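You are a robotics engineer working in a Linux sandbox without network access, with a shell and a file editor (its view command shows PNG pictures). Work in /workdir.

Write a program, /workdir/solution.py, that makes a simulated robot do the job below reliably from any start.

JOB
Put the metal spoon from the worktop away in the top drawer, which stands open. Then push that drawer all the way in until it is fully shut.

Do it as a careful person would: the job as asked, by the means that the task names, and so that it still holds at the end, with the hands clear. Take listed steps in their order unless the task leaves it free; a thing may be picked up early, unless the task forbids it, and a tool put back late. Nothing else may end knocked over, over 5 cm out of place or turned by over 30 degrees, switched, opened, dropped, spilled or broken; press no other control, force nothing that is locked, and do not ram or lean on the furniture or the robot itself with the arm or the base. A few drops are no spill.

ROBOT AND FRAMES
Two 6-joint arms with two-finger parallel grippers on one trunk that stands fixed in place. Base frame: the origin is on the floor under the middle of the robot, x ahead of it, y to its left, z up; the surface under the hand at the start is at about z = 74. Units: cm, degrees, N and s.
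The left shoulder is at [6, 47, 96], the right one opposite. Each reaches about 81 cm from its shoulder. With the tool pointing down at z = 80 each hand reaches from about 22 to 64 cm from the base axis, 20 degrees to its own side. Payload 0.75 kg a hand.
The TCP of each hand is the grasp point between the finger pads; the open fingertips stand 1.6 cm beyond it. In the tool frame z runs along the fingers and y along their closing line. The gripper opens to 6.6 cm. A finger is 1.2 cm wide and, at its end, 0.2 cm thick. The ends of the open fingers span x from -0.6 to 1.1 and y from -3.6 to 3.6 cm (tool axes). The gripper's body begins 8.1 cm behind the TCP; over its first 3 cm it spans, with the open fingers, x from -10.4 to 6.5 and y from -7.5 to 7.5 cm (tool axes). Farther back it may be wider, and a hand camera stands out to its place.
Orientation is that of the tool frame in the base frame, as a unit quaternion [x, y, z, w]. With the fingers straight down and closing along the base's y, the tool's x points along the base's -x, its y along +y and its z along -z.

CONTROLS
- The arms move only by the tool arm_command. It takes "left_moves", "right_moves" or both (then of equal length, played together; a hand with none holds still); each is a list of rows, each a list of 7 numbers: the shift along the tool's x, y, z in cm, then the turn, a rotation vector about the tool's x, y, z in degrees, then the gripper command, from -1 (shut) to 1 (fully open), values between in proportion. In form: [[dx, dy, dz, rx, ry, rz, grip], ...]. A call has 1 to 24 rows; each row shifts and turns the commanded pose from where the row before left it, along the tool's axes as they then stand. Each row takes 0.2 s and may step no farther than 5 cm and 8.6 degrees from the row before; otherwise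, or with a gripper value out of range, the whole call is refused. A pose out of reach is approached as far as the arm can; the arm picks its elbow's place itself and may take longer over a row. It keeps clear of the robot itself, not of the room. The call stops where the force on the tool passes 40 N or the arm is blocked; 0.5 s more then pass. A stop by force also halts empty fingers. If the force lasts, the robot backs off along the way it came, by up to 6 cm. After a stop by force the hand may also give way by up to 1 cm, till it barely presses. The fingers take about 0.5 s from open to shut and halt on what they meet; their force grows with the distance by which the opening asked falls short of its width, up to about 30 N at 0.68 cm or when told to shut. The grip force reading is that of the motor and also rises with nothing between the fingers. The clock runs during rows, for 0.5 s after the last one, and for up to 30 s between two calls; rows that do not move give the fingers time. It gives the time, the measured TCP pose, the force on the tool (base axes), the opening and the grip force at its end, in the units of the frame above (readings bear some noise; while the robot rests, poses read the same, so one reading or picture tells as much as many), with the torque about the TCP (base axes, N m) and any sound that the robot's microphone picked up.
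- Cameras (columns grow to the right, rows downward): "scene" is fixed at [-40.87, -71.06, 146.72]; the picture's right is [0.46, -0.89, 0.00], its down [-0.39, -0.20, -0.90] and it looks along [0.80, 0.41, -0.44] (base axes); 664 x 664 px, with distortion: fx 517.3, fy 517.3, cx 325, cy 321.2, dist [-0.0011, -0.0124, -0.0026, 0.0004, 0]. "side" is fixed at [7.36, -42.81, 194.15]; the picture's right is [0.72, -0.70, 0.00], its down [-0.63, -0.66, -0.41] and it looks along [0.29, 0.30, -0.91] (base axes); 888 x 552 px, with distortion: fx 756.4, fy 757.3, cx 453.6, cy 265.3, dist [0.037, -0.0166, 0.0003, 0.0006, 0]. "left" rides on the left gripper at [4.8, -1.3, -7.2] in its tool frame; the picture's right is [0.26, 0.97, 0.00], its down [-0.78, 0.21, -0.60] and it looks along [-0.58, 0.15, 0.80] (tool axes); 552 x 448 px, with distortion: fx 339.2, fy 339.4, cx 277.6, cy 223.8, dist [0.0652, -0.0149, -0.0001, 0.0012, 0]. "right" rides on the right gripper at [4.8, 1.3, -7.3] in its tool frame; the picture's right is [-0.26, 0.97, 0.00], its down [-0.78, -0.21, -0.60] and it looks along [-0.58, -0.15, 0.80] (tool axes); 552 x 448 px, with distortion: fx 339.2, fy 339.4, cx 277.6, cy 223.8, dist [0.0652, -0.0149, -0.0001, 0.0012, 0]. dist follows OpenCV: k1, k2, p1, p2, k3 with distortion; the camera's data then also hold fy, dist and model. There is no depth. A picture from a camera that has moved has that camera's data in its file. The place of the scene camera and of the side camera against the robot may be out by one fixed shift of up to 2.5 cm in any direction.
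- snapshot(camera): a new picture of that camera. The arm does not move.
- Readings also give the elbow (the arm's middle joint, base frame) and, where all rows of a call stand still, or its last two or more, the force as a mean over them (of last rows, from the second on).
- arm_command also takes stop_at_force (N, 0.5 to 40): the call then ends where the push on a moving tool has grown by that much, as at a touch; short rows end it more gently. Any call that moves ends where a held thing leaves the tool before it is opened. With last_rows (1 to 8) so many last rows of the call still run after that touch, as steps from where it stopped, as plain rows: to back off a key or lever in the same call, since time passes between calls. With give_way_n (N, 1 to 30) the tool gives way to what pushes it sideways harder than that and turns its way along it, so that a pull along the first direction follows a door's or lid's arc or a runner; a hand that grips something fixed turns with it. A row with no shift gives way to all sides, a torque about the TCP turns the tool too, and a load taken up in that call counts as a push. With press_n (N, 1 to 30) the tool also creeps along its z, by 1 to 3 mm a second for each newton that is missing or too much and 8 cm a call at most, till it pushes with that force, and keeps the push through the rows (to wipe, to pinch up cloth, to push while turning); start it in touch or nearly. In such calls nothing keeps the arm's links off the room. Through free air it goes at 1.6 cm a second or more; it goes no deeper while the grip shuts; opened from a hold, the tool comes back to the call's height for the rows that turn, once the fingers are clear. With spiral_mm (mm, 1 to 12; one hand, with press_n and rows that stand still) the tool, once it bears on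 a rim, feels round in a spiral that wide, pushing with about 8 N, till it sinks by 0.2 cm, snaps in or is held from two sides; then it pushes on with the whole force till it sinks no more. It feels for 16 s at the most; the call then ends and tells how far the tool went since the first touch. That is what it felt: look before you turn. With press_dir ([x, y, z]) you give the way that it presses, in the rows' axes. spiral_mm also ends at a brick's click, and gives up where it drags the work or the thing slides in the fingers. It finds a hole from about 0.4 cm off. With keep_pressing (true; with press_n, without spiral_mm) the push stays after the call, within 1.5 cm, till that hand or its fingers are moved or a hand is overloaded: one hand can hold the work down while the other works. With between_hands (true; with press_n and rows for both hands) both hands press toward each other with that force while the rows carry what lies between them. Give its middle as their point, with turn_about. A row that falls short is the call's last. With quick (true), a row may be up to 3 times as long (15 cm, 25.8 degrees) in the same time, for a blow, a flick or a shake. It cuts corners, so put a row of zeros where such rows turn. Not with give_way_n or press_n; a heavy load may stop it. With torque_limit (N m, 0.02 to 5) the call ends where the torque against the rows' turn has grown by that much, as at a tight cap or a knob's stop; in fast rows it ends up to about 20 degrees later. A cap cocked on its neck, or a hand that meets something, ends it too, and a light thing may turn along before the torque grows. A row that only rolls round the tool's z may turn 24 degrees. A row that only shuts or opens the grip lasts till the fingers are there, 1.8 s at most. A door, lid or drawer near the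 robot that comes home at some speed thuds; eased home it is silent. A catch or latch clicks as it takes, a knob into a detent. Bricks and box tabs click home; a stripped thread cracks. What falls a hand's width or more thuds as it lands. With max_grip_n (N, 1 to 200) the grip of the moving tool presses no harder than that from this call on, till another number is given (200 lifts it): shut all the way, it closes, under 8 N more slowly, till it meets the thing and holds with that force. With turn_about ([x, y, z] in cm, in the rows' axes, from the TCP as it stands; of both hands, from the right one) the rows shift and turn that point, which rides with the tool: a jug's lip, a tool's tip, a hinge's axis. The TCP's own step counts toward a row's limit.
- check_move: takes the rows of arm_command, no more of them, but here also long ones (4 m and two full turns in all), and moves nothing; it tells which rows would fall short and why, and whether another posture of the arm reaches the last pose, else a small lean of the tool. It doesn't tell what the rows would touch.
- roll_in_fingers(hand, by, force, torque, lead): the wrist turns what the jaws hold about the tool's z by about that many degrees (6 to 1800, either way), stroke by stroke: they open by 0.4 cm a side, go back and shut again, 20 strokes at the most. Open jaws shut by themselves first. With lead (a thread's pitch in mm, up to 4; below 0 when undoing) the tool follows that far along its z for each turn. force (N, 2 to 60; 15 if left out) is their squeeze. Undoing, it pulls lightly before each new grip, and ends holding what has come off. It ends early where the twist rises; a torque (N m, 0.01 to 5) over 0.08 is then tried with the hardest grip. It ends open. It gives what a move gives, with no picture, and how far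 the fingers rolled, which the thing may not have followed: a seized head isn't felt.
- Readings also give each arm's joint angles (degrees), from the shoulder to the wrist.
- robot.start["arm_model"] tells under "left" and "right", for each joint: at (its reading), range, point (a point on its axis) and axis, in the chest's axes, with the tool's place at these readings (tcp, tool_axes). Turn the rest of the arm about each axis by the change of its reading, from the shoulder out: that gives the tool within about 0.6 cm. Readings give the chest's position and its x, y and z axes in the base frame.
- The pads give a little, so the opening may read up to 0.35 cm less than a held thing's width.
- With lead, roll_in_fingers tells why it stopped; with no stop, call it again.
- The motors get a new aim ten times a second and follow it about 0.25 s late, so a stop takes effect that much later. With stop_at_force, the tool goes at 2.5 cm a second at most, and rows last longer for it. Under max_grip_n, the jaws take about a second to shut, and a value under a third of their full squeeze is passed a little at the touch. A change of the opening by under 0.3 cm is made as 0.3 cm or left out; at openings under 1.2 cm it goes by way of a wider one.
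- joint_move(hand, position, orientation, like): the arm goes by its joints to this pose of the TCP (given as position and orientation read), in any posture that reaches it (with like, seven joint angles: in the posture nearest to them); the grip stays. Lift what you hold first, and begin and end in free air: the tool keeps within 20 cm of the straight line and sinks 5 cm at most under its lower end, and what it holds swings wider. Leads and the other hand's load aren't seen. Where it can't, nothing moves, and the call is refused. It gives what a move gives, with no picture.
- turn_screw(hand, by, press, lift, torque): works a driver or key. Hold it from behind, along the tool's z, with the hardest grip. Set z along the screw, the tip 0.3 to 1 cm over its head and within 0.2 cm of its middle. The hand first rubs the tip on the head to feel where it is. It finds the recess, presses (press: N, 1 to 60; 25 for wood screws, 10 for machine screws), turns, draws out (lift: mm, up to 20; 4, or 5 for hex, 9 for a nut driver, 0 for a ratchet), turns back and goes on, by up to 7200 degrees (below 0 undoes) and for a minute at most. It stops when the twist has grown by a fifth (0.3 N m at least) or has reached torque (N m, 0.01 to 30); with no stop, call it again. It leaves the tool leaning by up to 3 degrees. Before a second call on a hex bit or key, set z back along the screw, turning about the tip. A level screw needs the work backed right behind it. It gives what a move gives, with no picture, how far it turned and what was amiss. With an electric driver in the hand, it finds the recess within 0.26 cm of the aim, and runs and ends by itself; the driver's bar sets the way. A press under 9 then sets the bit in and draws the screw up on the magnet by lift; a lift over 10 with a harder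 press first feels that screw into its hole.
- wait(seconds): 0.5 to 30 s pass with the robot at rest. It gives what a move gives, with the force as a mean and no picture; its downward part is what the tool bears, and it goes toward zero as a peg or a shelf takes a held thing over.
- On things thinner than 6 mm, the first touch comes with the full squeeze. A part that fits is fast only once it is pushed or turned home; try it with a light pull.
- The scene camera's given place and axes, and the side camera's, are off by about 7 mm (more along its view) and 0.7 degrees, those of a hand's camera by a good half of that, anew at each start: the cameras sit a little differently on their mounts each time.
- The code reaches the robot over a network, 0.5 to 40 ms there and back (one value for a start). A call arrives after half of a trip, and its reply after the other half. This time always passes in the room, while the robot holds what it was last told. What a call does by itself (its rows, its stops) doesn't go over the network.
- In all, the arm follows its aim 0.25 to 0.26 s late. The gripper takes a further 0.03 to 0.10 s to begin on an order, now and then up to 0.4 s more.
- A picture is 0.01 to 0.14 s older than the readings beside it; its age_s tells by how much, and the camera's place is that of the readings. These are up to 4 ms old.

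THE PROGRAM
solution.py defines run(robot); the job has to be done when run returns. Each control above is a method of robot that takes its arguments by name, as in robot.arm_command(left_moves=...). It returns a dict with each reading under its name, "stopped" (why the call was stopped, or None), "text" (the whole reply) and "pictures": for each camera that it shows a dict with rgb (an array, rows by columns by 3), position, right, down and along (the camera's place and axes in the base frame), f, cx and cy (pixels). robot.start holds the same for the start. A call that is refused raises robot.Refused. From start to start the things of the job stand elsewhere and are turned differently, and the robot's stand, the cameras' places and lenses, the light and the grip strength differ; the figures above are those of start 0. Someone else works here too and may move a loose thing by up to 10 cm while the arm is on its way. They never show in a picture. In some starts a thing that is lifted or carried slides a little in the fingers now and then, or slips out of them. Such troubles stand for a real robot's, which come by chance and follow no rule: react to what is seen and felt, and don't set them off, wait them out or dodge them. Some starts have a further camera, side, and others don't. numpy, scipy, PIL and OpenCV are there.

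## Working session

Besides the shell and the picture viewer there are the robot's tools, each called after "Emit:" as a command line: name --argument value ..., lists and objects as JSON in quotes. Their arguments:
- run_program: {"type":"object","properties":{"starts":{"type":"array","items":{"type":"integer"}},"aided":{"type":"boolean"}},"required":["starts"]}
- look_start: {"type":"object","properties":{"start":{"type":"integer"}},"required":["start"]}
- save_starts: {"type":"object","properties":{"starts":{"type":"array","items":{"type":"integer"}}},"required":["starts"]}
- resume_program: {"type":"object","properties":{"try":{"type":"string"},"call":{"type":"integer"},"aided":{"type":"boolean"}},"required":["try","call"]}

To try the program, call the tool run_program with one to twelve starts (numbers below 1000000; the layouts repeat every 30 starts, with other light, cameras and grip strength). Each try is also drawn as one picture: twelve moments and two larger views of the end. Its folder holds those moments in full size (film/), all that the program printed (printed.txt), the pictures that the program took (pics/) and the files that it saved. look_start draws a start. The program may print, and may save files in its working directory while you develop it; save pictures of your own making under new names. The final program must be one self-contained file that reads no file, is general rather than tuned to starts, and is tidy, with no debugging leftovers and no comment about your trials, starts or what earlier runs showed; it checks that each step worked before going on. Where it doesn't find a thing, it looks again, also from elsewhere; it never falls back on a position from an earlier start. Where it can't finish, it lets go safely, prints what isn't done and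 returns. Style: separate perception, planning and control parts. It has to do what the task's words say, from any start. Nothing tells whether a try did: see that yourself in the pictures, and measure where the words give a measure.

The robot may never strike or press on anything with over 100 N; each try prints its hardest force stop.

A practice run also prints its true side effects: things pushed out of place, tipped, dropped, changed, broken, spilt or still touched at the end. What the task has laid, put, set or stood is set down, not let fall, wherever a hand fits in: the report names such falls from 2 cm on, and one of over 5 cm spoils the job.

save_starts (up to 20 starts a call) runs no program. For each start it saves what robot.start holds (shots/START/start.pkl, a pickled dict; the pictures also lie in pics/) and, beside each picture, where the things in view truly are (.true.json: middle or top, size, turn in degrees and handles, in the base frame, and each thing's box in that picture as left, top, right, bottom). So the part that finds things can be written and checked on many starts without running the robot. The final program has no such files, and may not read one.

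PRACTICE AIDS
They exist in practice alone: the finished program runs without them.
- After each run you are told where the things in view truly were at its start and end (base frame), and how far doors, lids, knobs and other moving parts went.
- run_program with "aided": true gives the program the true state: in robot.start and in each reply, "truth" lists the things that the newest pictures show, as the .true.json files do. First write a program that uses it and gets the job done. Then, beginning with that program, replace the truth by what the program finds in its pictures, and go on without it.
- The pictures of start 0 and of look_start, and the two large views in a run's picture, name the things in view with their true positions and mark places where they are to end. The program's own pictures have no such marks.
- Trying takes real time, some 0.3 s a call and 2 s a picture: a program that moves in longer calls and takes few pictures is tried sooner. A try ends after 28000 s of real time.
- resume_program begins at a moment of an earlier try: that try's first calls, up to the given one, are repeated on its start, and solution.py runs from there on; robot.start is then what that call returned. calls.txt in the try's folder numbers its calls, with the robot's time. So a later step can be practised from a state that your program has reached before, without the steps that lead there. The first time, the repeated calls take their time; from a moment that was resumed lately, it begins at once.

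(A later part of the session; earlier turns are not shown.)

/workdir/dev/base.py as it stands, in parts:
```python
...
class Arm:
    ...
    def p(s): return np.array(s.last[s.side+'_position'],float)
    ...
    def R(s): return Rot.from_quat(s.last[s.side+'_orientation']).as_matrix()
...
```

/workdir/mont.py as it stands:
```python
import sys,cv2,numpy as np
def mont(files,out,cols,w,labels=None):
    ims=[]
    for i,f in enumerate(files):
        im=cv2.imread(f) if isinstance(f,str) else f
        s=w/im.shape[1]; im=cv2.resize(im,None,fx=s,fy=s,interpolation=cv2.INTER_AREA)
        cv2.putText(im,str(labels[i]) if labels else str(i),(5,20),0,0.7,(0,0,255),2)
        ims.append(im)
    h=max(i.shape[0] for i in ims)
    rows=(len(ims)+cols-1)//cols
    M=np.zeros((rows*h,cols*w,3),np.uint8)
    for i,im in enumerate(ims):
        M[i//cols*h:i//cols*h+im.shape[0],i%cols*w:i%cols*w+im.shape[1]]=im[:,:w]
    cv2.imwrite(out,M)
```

```bash
cd /workdir; ls runs/003_start0 runs/003_start0/pics | head -60; cut -c1-330 runs/003_start0/printed.txt | grep -v '^left_\|^chest'
```

```text
runs/003_start0:
calls.txt
film
film.png
log.pkl
pics
printed.txt
solution.py

runs/003_start0/pics:
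000_left.json
000_left.png
000_right.json
000_right.png
000_scene.json
000_scene.png
000_side.json
000_side.png
004_right.json
004_right.png
008_right.json
008_right.png
009_side.json
009_side.png
011_right.json
011_right.png
013_right.json
013_right.png
015_right.json
015_right.png
030_right.json
030_right.png
036_right.json
036_right.png
038_right.json
038_right.png
039_side.json
039_side.png
043_right.json
043_right.png
044_side.json
044_side.png
046_right.json
046_right.png
048_right.json
048_right.png
049_side.json
049_side.png
050_scene.json
050_scene.png
052_right.json
052_right.png
054_right.json
054_right.png
up             t=0.8 p=[ 23.83 -78.17 113.55] z=[-0.01  0.01 -1.  ] F=[-6.8, 11.3, -11.2] T=[-0.25, -0.26, 0.02] w=6.59 ff=0.1 q=[-60.2, 2.3, 0.0, 72.7, -0.1, 105.6, -60.2] stop=None pics=[]
clock: 0.8
right_position: [23.83, -78.17, 113.55]
right_orientation: [0.001, 1.0, 0.004, -0.003]
right_force: [-6.8, 11.3, -11.2]
right_wrist_torque: [-0.25, -0.26, 0.02]
right_gripper_width: 6.59
right_finger_force: 0.1
right_joint angles: [-60.2, 2.3, 0.0, 72.7, -0.1, 105.6, -60.2]
right_elbow: [9.49, -53.2, 125.7]
right joints allow a turn about the tool's z of: [230.0, -110.0]
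dict_keys(['stopped', 'text', 'clock', 'left_position', 'left_orientation', 'left_force', 'left_wrist_torque', 'left_gripper_width', 'left_finger_force', 'left_joint angles', 'left_elbow', 'right_position', 'right_orientation', 'right_force', 'right_wrist_torque', 'right_gripper_width', 'right_finger_force', 'right_joint angles'
zero           t=1.5 p=[ 23.82 -78.18 113.68] z=[-0.01  0.01 -1.  ] F=[-6.9, 12.6, -10.8] T=[-0.34, -0.26, 0.02] w=6.59 ff=0.1 q=[-60.2, 2.3, 0.0, 72.4, -0.1, 105.8, -60.2] stop=None pics=[]
zero           t=2.2 p=[ 23.83 -78.19 113.69] z=[-0.01  0.01 -1.  ] F=[-5.0, 9.9, -11.1] T=[-0.3, -0.26, 0.05] w=6.59 ff=0.0 q=[-60.2, 2.3, 0.0, 72.4, -0.1, 105.8, -60.2] stop=None pics=[]
taken dict_keys(['stopped', 'text', 'taken', 'truth', 'pictures'])
hover          t=6.5 p=[ 51.82 -41.81 111.74] z=[-0.01 -0.01 -1.  ] F=[-20.9, -2.3, -12.9] T=[-0.03, -0.35, 0.02] w=6.59 ff=0.0 q=[6.6, 26.1, 0.0, 41.5, -0.4, 112.9, 46.4] stop=None pics=[]
hover2         t=7.2 p=[ 51.89 -41.64 111.7 ] z=[-0.01  0.   -1.  ] F=[14.3, 2.4, 10.7] T=[-0.14, 0.42, -0.01] w=6.59 ff=0.1 q=[6.6, 26.2, 0.0, 41.6, 0.0, 112.7, 46.4] stop=None pics=[]
z              t=8.5 p=[ 51.81 -41.83 103.01] z=[-0.03 -0.   -1.  ] F=[22.8, 3.7, 5.7] T=[0.09, 0.36, 0.01] w=6.59 ff=0.1 q=[6.5, 21.9, 0.0, 65.5, -0.1, 94.2, 46.4] stop=None pics=[]
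z              t=9.4 p=[ 51.77 -41.84  98.01] z=[ 0.  0. -1.] F=[20.4, 2.9, 2.6] T=[-0.1, 0.31, 0.0] w=6.59 ff=0.2 q=[6.4, 20.9, 0.0, 76.5, 0.2, 82.4, 46.4] stop=None pics=[]
z              t=10.2 p=[ 51.69 -41.88  96.41] z=[ 0.01  0.   -1.  ] F=[16.1, 1.7, 2.9] T=[0.02, 0.4, 0.0] w=4.0 ff=0.1 q=[6.4, 20.9, 0.0, 79.7, 0.1, 78.8, 46.4] stop=None pics=[]
step           t=11.2 p=[ 51.66 -41.9   96.11] z=[ 0.01  0.   -1.  ] F=[13.0, 1.4, 3.7] T=[0.03, 0.43, 0.02] w=4.0 ff=0.1 q=[6.4, 20.9, 0.0, 80.3, 0.0, 78.1, 46.4] stop=None pics=[]
step           t=12.1 p=[ 51.76 -41.86  95.93] z=[ 0.02  0.   -1.  ] F=[11.5, 0.9, 5.1] T=[0.02, 0.4, 0.01] w=4.0 ff=0.1 q=[6.4, 20.9, 0.0, 80.7, 0.0, 77.3, 46.4] stop=None pics=[]
step           t=13.0 p=[ 51.77 -41.87  95.55] z=[ 0.02  0.   -1.  ] F=[8.9, 0.9, 5.2] T=[0.0, 0.45, 0.0] w=4.0 ff=0.1 q=[6.4, 20.9, 0.0, 81.4, 0.0, 76.4, 46.4] stop=None pics=[]
step           t=14.0 p=[ 51.76 -41.88  95.22] z=[ 0.03  0.   -1.  ] F=[7.4, 0.2, 5.0] T=[0.02, 0.47, 0.03] w=4.0 ff=0.1 q=[6.4, 20.9, 0.0, 82.0, 0.0, 75.6, 46.4] stop=None pics=[]
step           t=14.9 p=[ 51.74 -41.88  94.88] z=[ 0.03  0.   -1.  ] F=[5.7, 0.2, 6.1] T=[-0.01, 0.44, 0.01] w=4.0 ff=0.1 q=[6.4, 20.9, 0.0, 82.7, 0.0, 74.7, 46.4] stop=None pics=[]
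step           t=15.8 p=[ 51.81 -41.88  94.64] z=[ 0.04  0.   -1.  ] F=[2.5, -0.6, 5.7] T=[0.03, 0.44, 0.03] w=4.0 ff=0.1 q=[6.4, 20.9, 0.0, 83.1, 0.0, 73.9, 46.4] stop=None pics=[]
step           t=16.8 p=[ 51.83 -41.85  94.19] z=[ 0.04  0.   -1.  ] F=[3.6, -0.3, 6.6] T=[0.01, 0.42, 0.04] w=4.0 ff=0.1 q=[6.4, 21.1, 0.0, 83.7, 0.0, 73.1, 46.4] stop=None pics=[]
step           t=17.7 p=[ 51.87 -41.86  93.76] z=[ 0.04  0.   -1.  ] F=[2.5, 0.8, 6.6] T=[0.02, 0.46, -0.04] w=4.0 ff=0.1 q=[6.4, 21.5, 0.0, 84.1, 0.0, 72.4, 46.4] stop=None pics=[]
step           t=18.7 p=[ 51.93 -41.86  93.23] z=[ 0.04  0.01 -1.  ] F=[3.2, -0.1, 6.2] T=[0.04, 0.41, 0.02] w=4.0 ff=0.1 q=[6.4, 21.8, 0.0, 84.6, 0.0, 71.5, 46.4] stop=None pics=[]
step           t=19.6 p=[ 51.93 -41.84  92.72] z=[ 0.04  0.   -1.  ] F=[2.0, 0.9, 6.3] T=[-0.01, 0.46, -0.04] w=4.0 ff=0.1 q=[6.4, 22.2, 0.0, 85.0, 0.0, 70.8, 46.4] stop=None pics=[]
step           t=20.5 p=[ 51.99 -41.82  92.6 ] z=[ 0.04  0.01 -1.  ] F=[8.7, 0.4, 16.5] T=[0.17, 0.51, 0.15] w=3.92 ff=0.2 q=[6.4, 22.1, 0.0, 85.3, 0.0, 70.2, 46.4] stop=None pics=[]
step           t=21.5 p=[ 51.99 -41.82  92.59] z=[ 0.05  0.   -1.  ] F=[5.5, 0.7, 20.3] T=[-0.07, 0.88, 0.0] w=3.92 ff=0.1 q=[6.4, 21.8, 0.0, 85.7, 0.0, 69.6, 46.4] stop=None pics=[]
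up             t=22.8 p=[ 51.58 -41.85  94.14] z=[ 0.01 -0.   -1.  ] F=[-5.7, 0.2, -6.4] T=[0.11, -0.36, -0.02] w=4.0 ff=0.1 q=[6.4, 21.8, 0.0, 82.8, 0.0, 75.0, 46.5] stop=None pics=[]
touch          t=24.0 p=[ 51.75 -41.83  94.18] z=[ 0.02  0.   -1.  ] F=[5.3, 1.0, 1.1] T=[-0.03, -0.11, -0.01] w=4.0 ff=0.0 q=[6.4, 21.8, 0.0, 82.7, 0.0, 74.6, 46.5] stop=stopped in row 3 (right hand): the force on the tool changed by as much as was asked; the commanded pose now lies on the row's line, as far along as the tool g
clock: 24.0
right_position: [51.75, -41.83, 94.18]
right_orientation: [0.343, 0.939, 0.004, 0.008]
right_force: [5.3, 1.0, 1.1]
right_wrist_torque: [-0.03, -0.11, -0.01]
right_gripper_width: 4.0
right_finger_force: 0.0
right_joint angles: [6.4, 21.8, 0.0, 82.7, 0.0, 74.6, 46.5]
right_elbow: [22.62, -45.11, 121.6]
right joints allow a turn about the tool's z of: [120.0, -220.0]
stopped in row 3 (right hand): the force on the tool changed by as much as was asked; the commanded pose now lies on the row's line, as far along as the tool got
zero           t=24.8 p=[ 51.74 -41.83  94.12] z=[ 0.02  0.   -1.  ] F=[12.1, 2.0, 3.2] T=[-0.09, 0.43, 0.0] w=4.0 ff=0.1 q=[6.4, 21.8, 0.0, 82.8, 0.0, 74.4, 46.5] stop=None pics=[]
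close          t=26.3 p=[ 51.74 -41.83  94.11] z=[ 0.02  0.   -1.  ] F=[6.2, 1.3, 2.8] T=[-0.09, 0.43, 0.0] w=0.0 ff=23.1 q=[6.4, 21.8, 0.0, 82.9, 0.0, 74.4, 46.5] stop=None pics=[]
up             t=27.7 p=[ 51.55 -41.86  96.81] z=[-0. -0. -1.] F=[-0.4, 1.0, -8.0] T=[0.01, -0.46, 0.04] w=0.0 ff=23.6 q=[6.4, 21.1, 0.0, 78.6, 0.0, 80.6, 46.5] stop=None pics=[]
{'stopped': None, 'text': 'every row is in reach', 'every row is in reach': '', 'truth': [{'name': 'spoon', 'centre': [59.1, -39.9, 91.9], 'size': [18.9, 3.9, 1.8], 'yaw': 134.0, 'tilt': 14, 'foot_top_z': [90.5, 93.3], 'handles': [[61.0, -41.8, 91.9]]}, {'name': 'top sink unit drawer inside', 'top': [58.4, -15.3, 76.8], 'size': 
over           t=30.7 p=[ 49.52 -10.56  98.59] z=[ 0.04 -0.   -1.  ] F=[-14.4, -12.1, -3.9] T=[0.29, -0.23, 0.01] w=0.0 ff=23.5 q=[40.5, 53.4, 0.0, 18.3, -1.8, 106.5, 5.7] stop=None pics=[]
in             t=32.5 p=[49.02 -6.33 82.78] z=[-0.01 -0.01 -1.  ] F=[-19.9, -21.3, 0.6] T=[-0.18, 0.04, -0.04] w=0.0 ff=23.5 q=[43.5, 63.9, 0.0, 28.3, -0.2, 88.8, -1.6] stop=None pics=[]
touch          t=33.7 p=[49.07 -6.28 82.53] z=[-0.01 -0.01 -1.  ] F=[-17.4, -15.9, -3.6] T=[0.27, -0.35, 0.03] w=0.0 ff=24.0 q=[43.5, 64.1, 0.0, 28.2, -0.2, 88.6, -1.6] stop=stopped in row 3 (right hand): the force on the tool changed by as much as was asked; the commanded pose now lies on the row's line, as far along as the too
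clock: 33.7
right_position: [49.07, -6.28, 82.53]
right_orientation: [-0.383, 0.924, -0.005, -0.007]
right_force: [-17.4, -15.9, -3.6]
right_wrist_torque: [0.27, -0.35, 0.03]
right_gripper_width: 0.0
right_finger_force: 24.0
right_joint angles: [43.5, 64.1, 0.0, 28.2, -0.2, 88.6, -1.6]
right_elbow: [27.5, -26.6, 103.71]
right joints allow a turn about the tool's z of: [170.0, -170.0]
stopped in row 3 (right hand): the force on the tool changed by as much as was asked; the commanded pose now lies on the row's line, as far along as the tool got
open           t=35.3 p=[48.9  -6.36 82.27] z=[-0.01 -0.02 -1.  ] F=[-8.5, -8.6, -2.3] T=[0.14, -0.15, 0.03] w=3.29 ff=0.1 q=[43.5, 64.2, 0.0, 28.6, -0.2, 88.6, -1.6] stop=None pics=[]
out            t=36.5 p=[48.72 -6.51 87.85] z=[-0.02 -0.02 -1.  ] F=[-1.0, -0.5, -0.4] T=[-0.23, 0.24, 0.01] w=3.29 ff=0.0 q=[43.5, 66.9, 0.0, 12.5, -0.2, 102.2, -1.6] stop=None pics=[]
```

View /workdir/runs/003_start0/film.png

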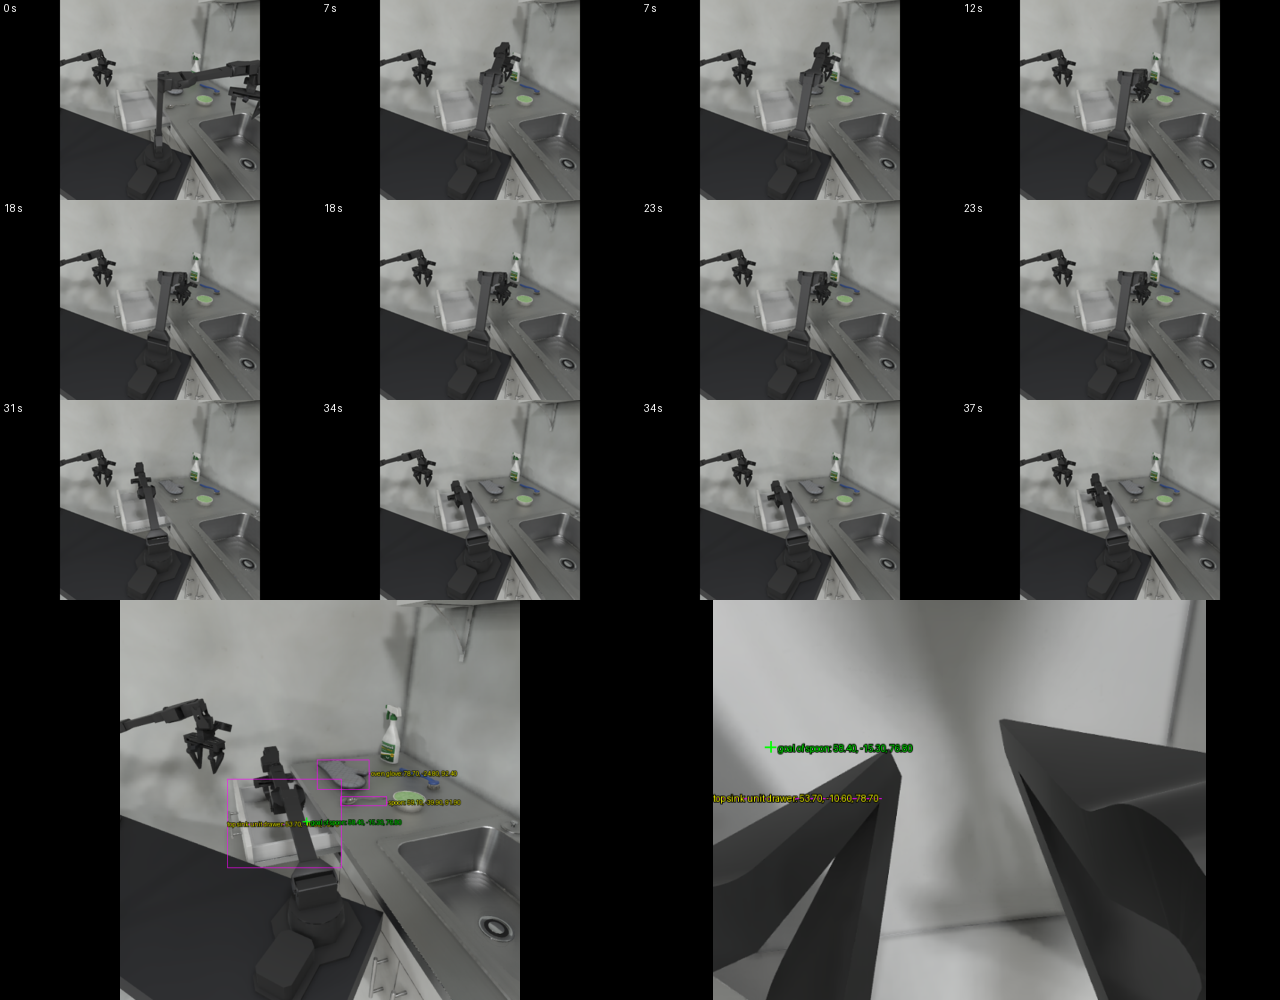

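```bash
cd /workdir; python3 -c "
from mont import *
import glob
f=sorted(glob.glob('runs/003_start0/pics/*right.png'))[2:]
mont(f[:12],'v/a.png',4,450,[x.split('/')[-1] for x in f])
"; head -c 1500 runs/003_start0/calls.txt
```

```text
1 0.8 s arm_command
2 1.5 s arm_command
3 2.2 s arm_command
4 2.3 s snapshot
5 6.5 s arm_command
6 7.2 s arm_command
7 7.3 s snapshot
8 7.3 s snapshot
9 8.5 s arm_command
10 8.5 s snapshot
11 9.4 s arm_command
12 9.4 s snapshot
13 10.2 s arm_command
14 10.2 s snapshot
15 11.2 s arm_command
16 12.1 s arm_command
17 13.0 s arm_command
18 14.0 s arm_command
19 14.9 s arm_command
20 15.8 s arm_command
21 16.8 s arm_command
22 17.7 s arm_command
23 18.7 s arm_command
24 19.6 s arm_command
25 20.5 s arm_command
26 21.5 s arm_command
27 21.5 s snapshot
28 22.8 s arm_command
29 24.0 s arm_command
30 24.8 s arm_command
31 26.3 s arm_command
32 26.3 s snapshot
33 27.7 s arm_command
34 27.7 s snapshot
35 27.7 s snapshot
36 27.8 s check_move
37 30.7 s arm_command
38 30.8 s snapshot
39 30.8 s snapshot
40 32.5 s arm_command
41 32.6 s snapshot
42 33.7 s arm_command
43 33.7 s snapshot
44 33.7 s snapshot
45 33.8 s snapshot
46 35.3 s arm_command
47 35.3 s snapshot
48 36.5 s arm_command
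49 36.5 s snapshot
```

View /workdir/v/a.png

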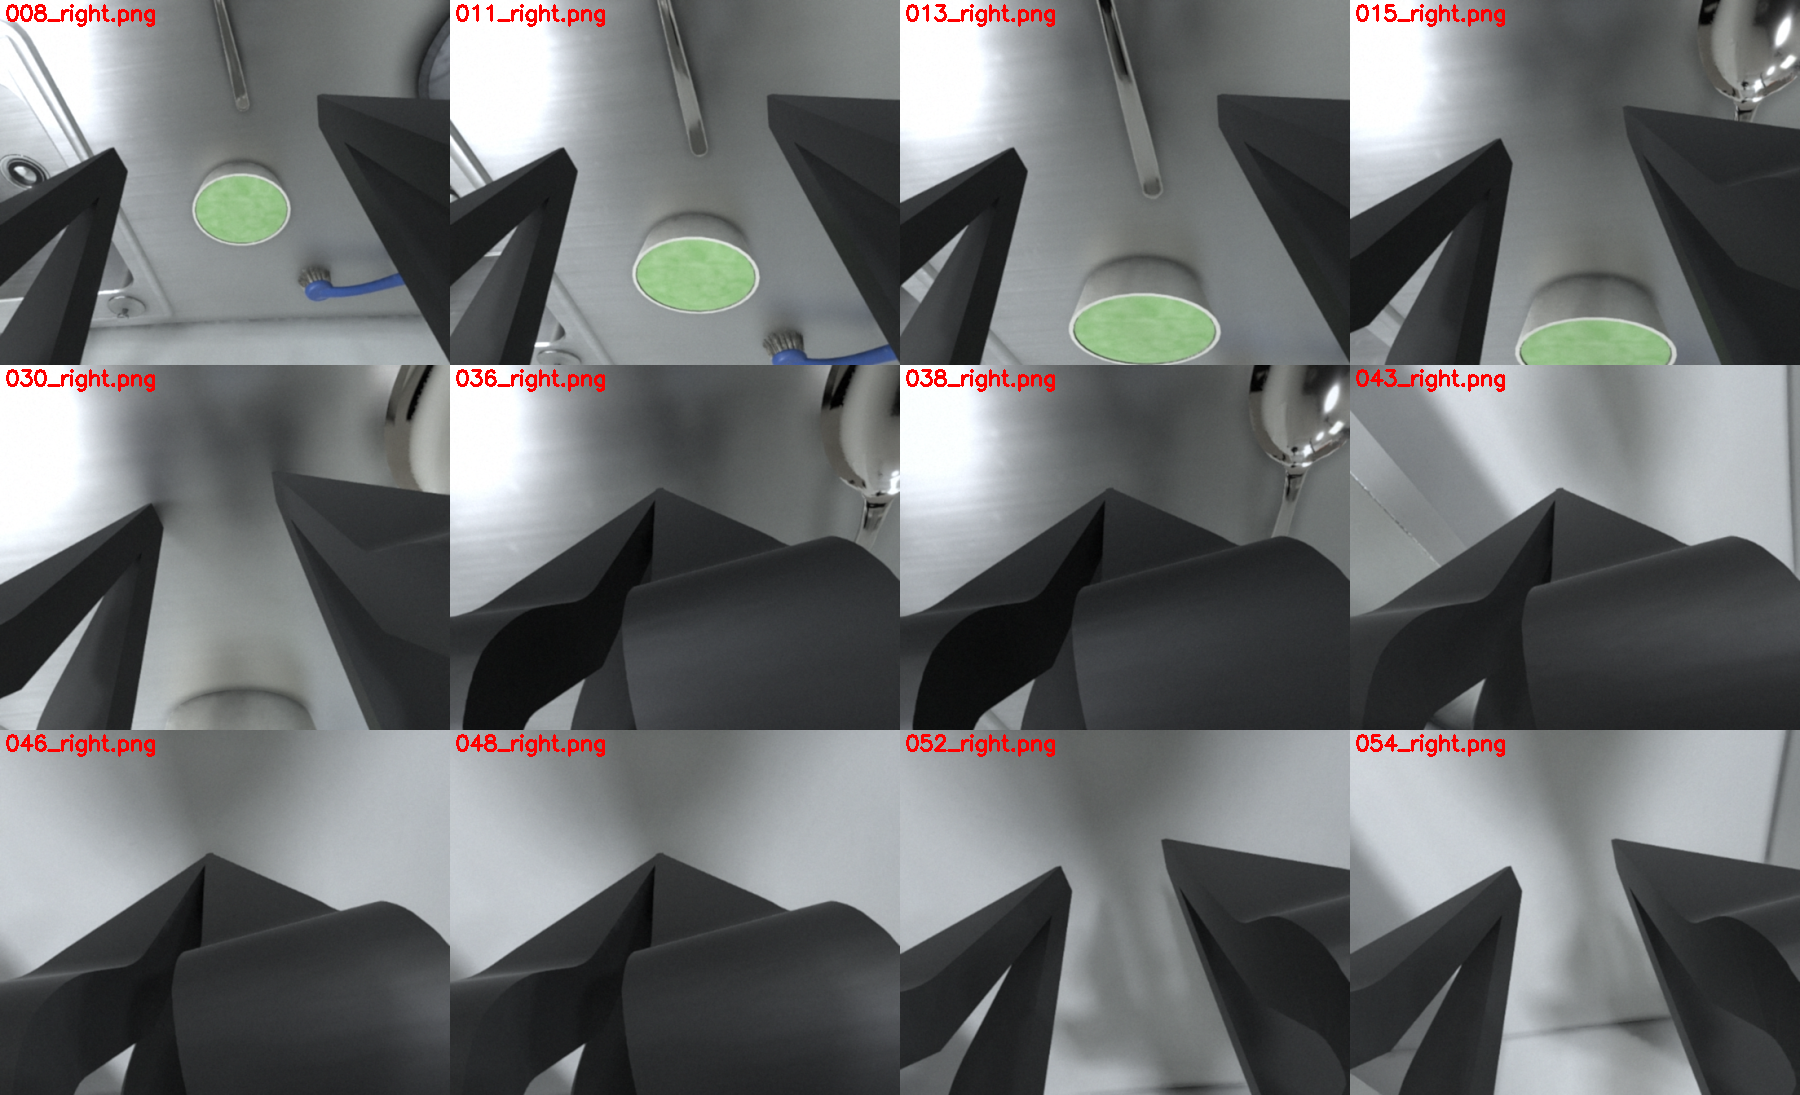

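```bash
cd /workdir; cat > dev/util.py <<'E'
import pickle,json,glob,cv2,numpy as np,sys
sys.path.insert(0,'/workdir')
from mont import mont
np.set_printoptions(precision=2, suppress=True, linewidth=200)
def load(n):
    s=pickle.load(open(f'/workdir/shots/{n}/start.pkl','rb')); th={}
    for f in glob.glob(f'/workdir/shots/{n}/pics/*.true.json'):
        for t in json.load(open(f))['things']: th[t['name']]=t
    return s,th
def proj(p,X):
    X=np.asarray(X,float); R=np.array([p['right'],p['down'],p['along']])
    c=(X-p['position'])@R.T; z=np.maximum(c[...,2],1e-3); x=c[...,0]/z; y=c[...,1]/z
    k1,k2,p1,p2,k3=p.get('dist',[0]*5); r=np.minimum(x*x+y*y,2); g=1+k1*r+k2*r*r+k3*r**3
    return np.stack([p['f']*(x*g+2*p1*x*y+p2*(r+2*x*x))+p['cx'],p.get('fy',p['f'])*(y*g+p1*(r+2*y*y)+2*p2*x*y)+p['cy']],-1)
U=np.array([1,-1,0])/2**.5; V=np.array([1,1,0])/2**.5
def cabinet_origin(th):
    h=np.array(th['top sink unit drawer']['handles'][0]); o=h+U*th['top sink unit drawer']['now']; o[2]=0
    return o   # shut handle
def rect(p,o,z,ur,vr,res):
    u=np.arange(*ur,1/res); v=np.arange(*vr,1/res)[::-1]
    X=o+u[None,:,None]*U+v[:,None,None]*V+[0,0,z]
    m=proj(p,X).astype(np.float32)
    return cv2.remap(p['rgb'][...,::-1],m[...,0],m[...,1],cv2.INTER_CUBIC)
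E
cat > dev/t1.py <<'E'
from util import *
ims=[]
for n,c in [(0,'side'),(5,'side')]:
    s,th=load(n); o=cabinet_origin(th)
    im=rect(s['pictures'][c],o,91,(-45,70),(-80,45),8)
    for u in range(-40,70,10): 
        x=(u+45)*8; cv2.line(im,(x,0),(x,12),(0,0,255)); cv2.putText(im,str(u),(x-10,28),0,.5,(0,0,255))
    for v in range(-80,45,10):
        y=(45-v)*8; cv2.line(im,(0,y),(12,y),(0,0,255)); cv2.putText(im,str(v),(14,y+5),0,.5,(0,0,255))
    ims.append(im)
cv2.imwrite('/workdir/v/a.png',np.hstack(ims))
E
cd dev; python3 t1.py; cd ..; python3 -c "
from mont import *
mont(['shots/18/pics/000_scene.png','shots/16/pics/000_scene.png'],'v/b.png',2,900)"
```

```text
(no output)
```

View /workdir/v/a.png

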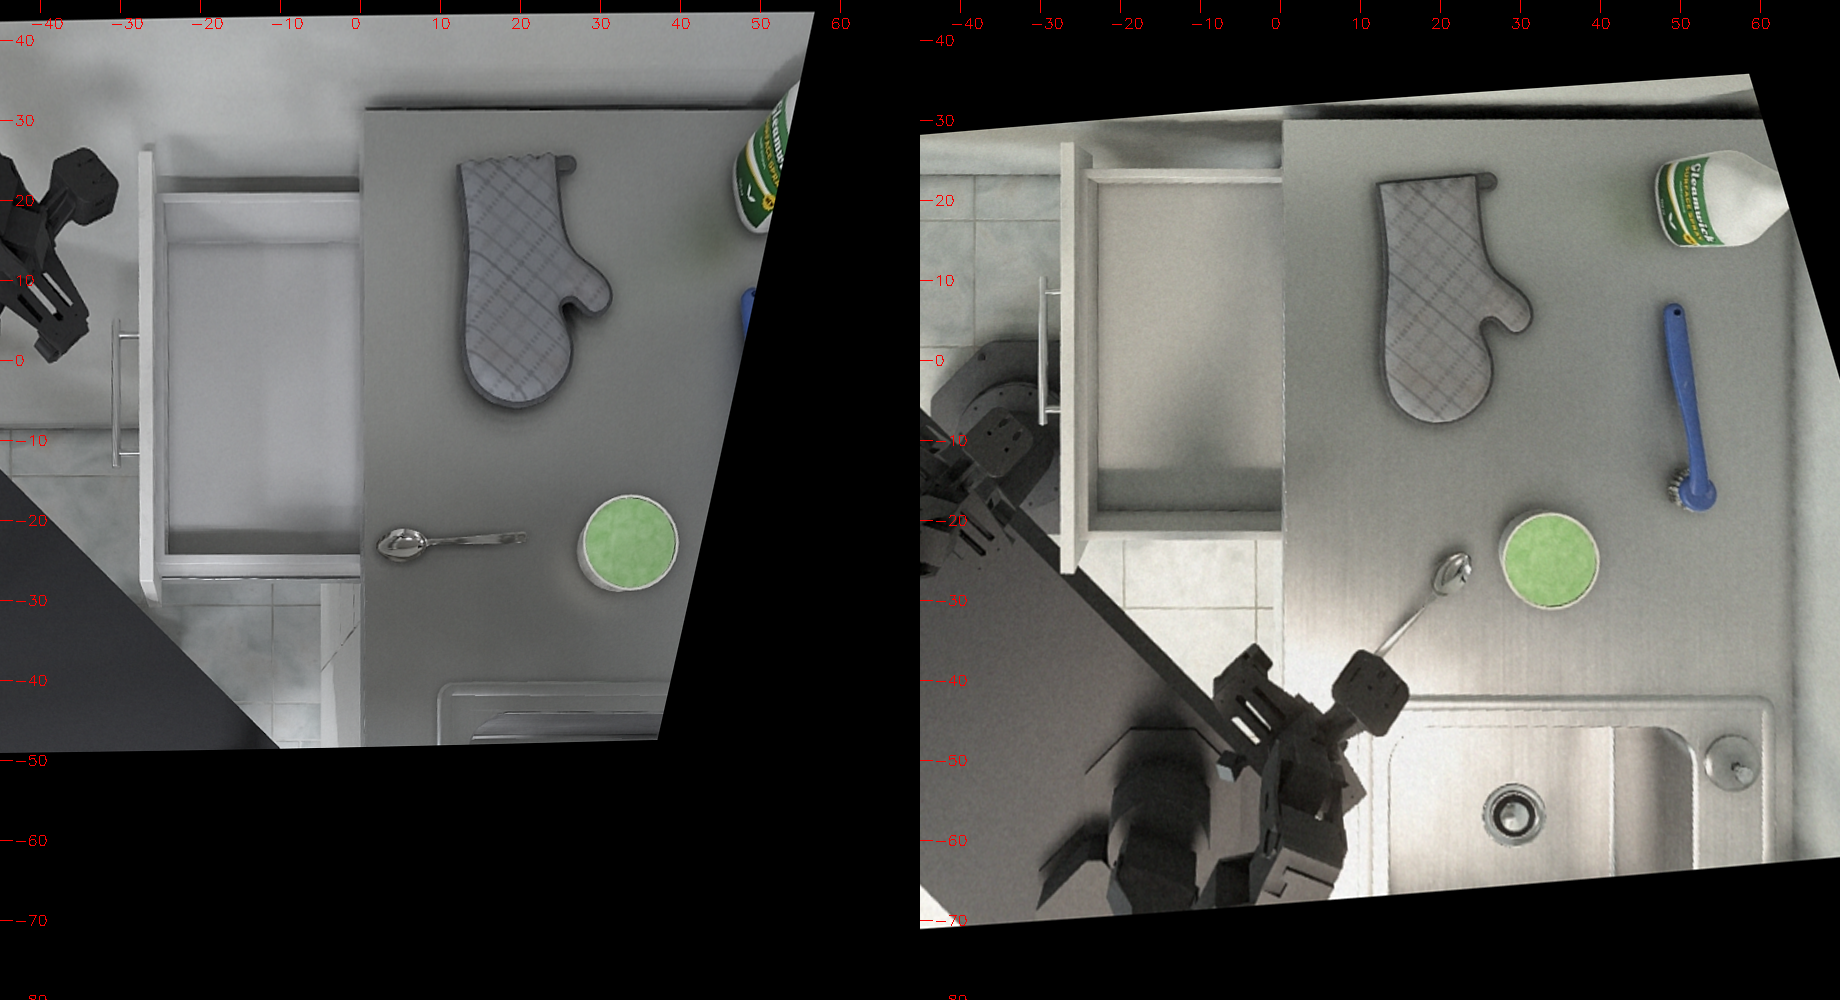

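View /workdir/v/b.png

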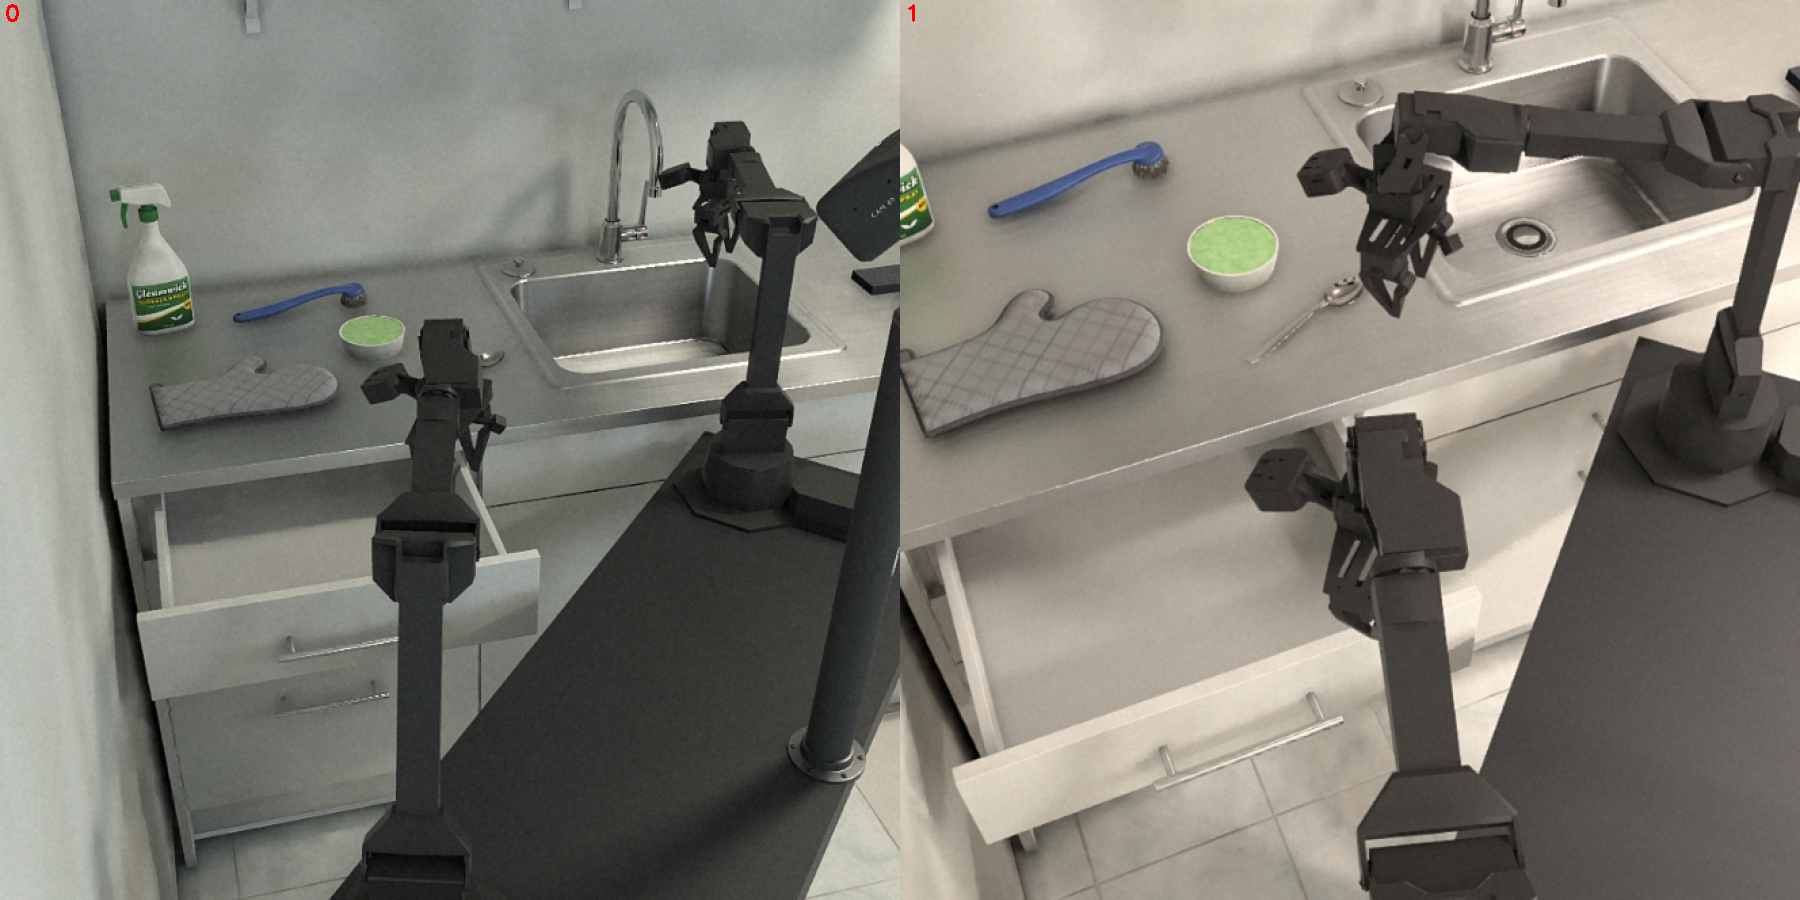

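```bash
cd /workdir/dev; python3 -c "
import cv2,scipy,numpy; print(cv2.__version__,scipy.__version__,numpy.__version__)"
cat > t2.py <<'E'
from util import *
def segs(p):
    g=cv2.cvtColor(p['rgb'],cv2.COLOR_RGB2GRAY).astype(np.float32)
    g=cv2.GaussianBlur(g,(0,0),0.6)
    g=np.clip(g*160/np.percentile(g,75),0,255).astype(np.uint8)
    L=cv2.createLineSegmentDetector(cv2.LSD_REFINE_STD,0.8,0.6,1.0).detect(g)[0].reshape(-1,4)
    return L[np.hypot(*(L[:,:2]-L[:,2:]).T)>12]
ims=[];lab=[]
for n,c in [(0,'scene'),(21,'scene'),(13,'scene'),(16,'scene'),(7,'right'),(15,'right'),(2,'right'),(1,'left')]:
    s,th=load(n); p=s['pictures'][c]; im=p['rgb'][...,::-1].copy()
    for l in segs(p): cv2.line(im,tuple(map(int,l[:2])),tuple(map(int,l[2:])),(0,0,255),1)
    ims.append(im); lab.append(n)
mont(ims,'../v/a.png',4,500,lab)
E
python3 t2.py
```

```text
4.12.0 1.16.1 2.3.5
```

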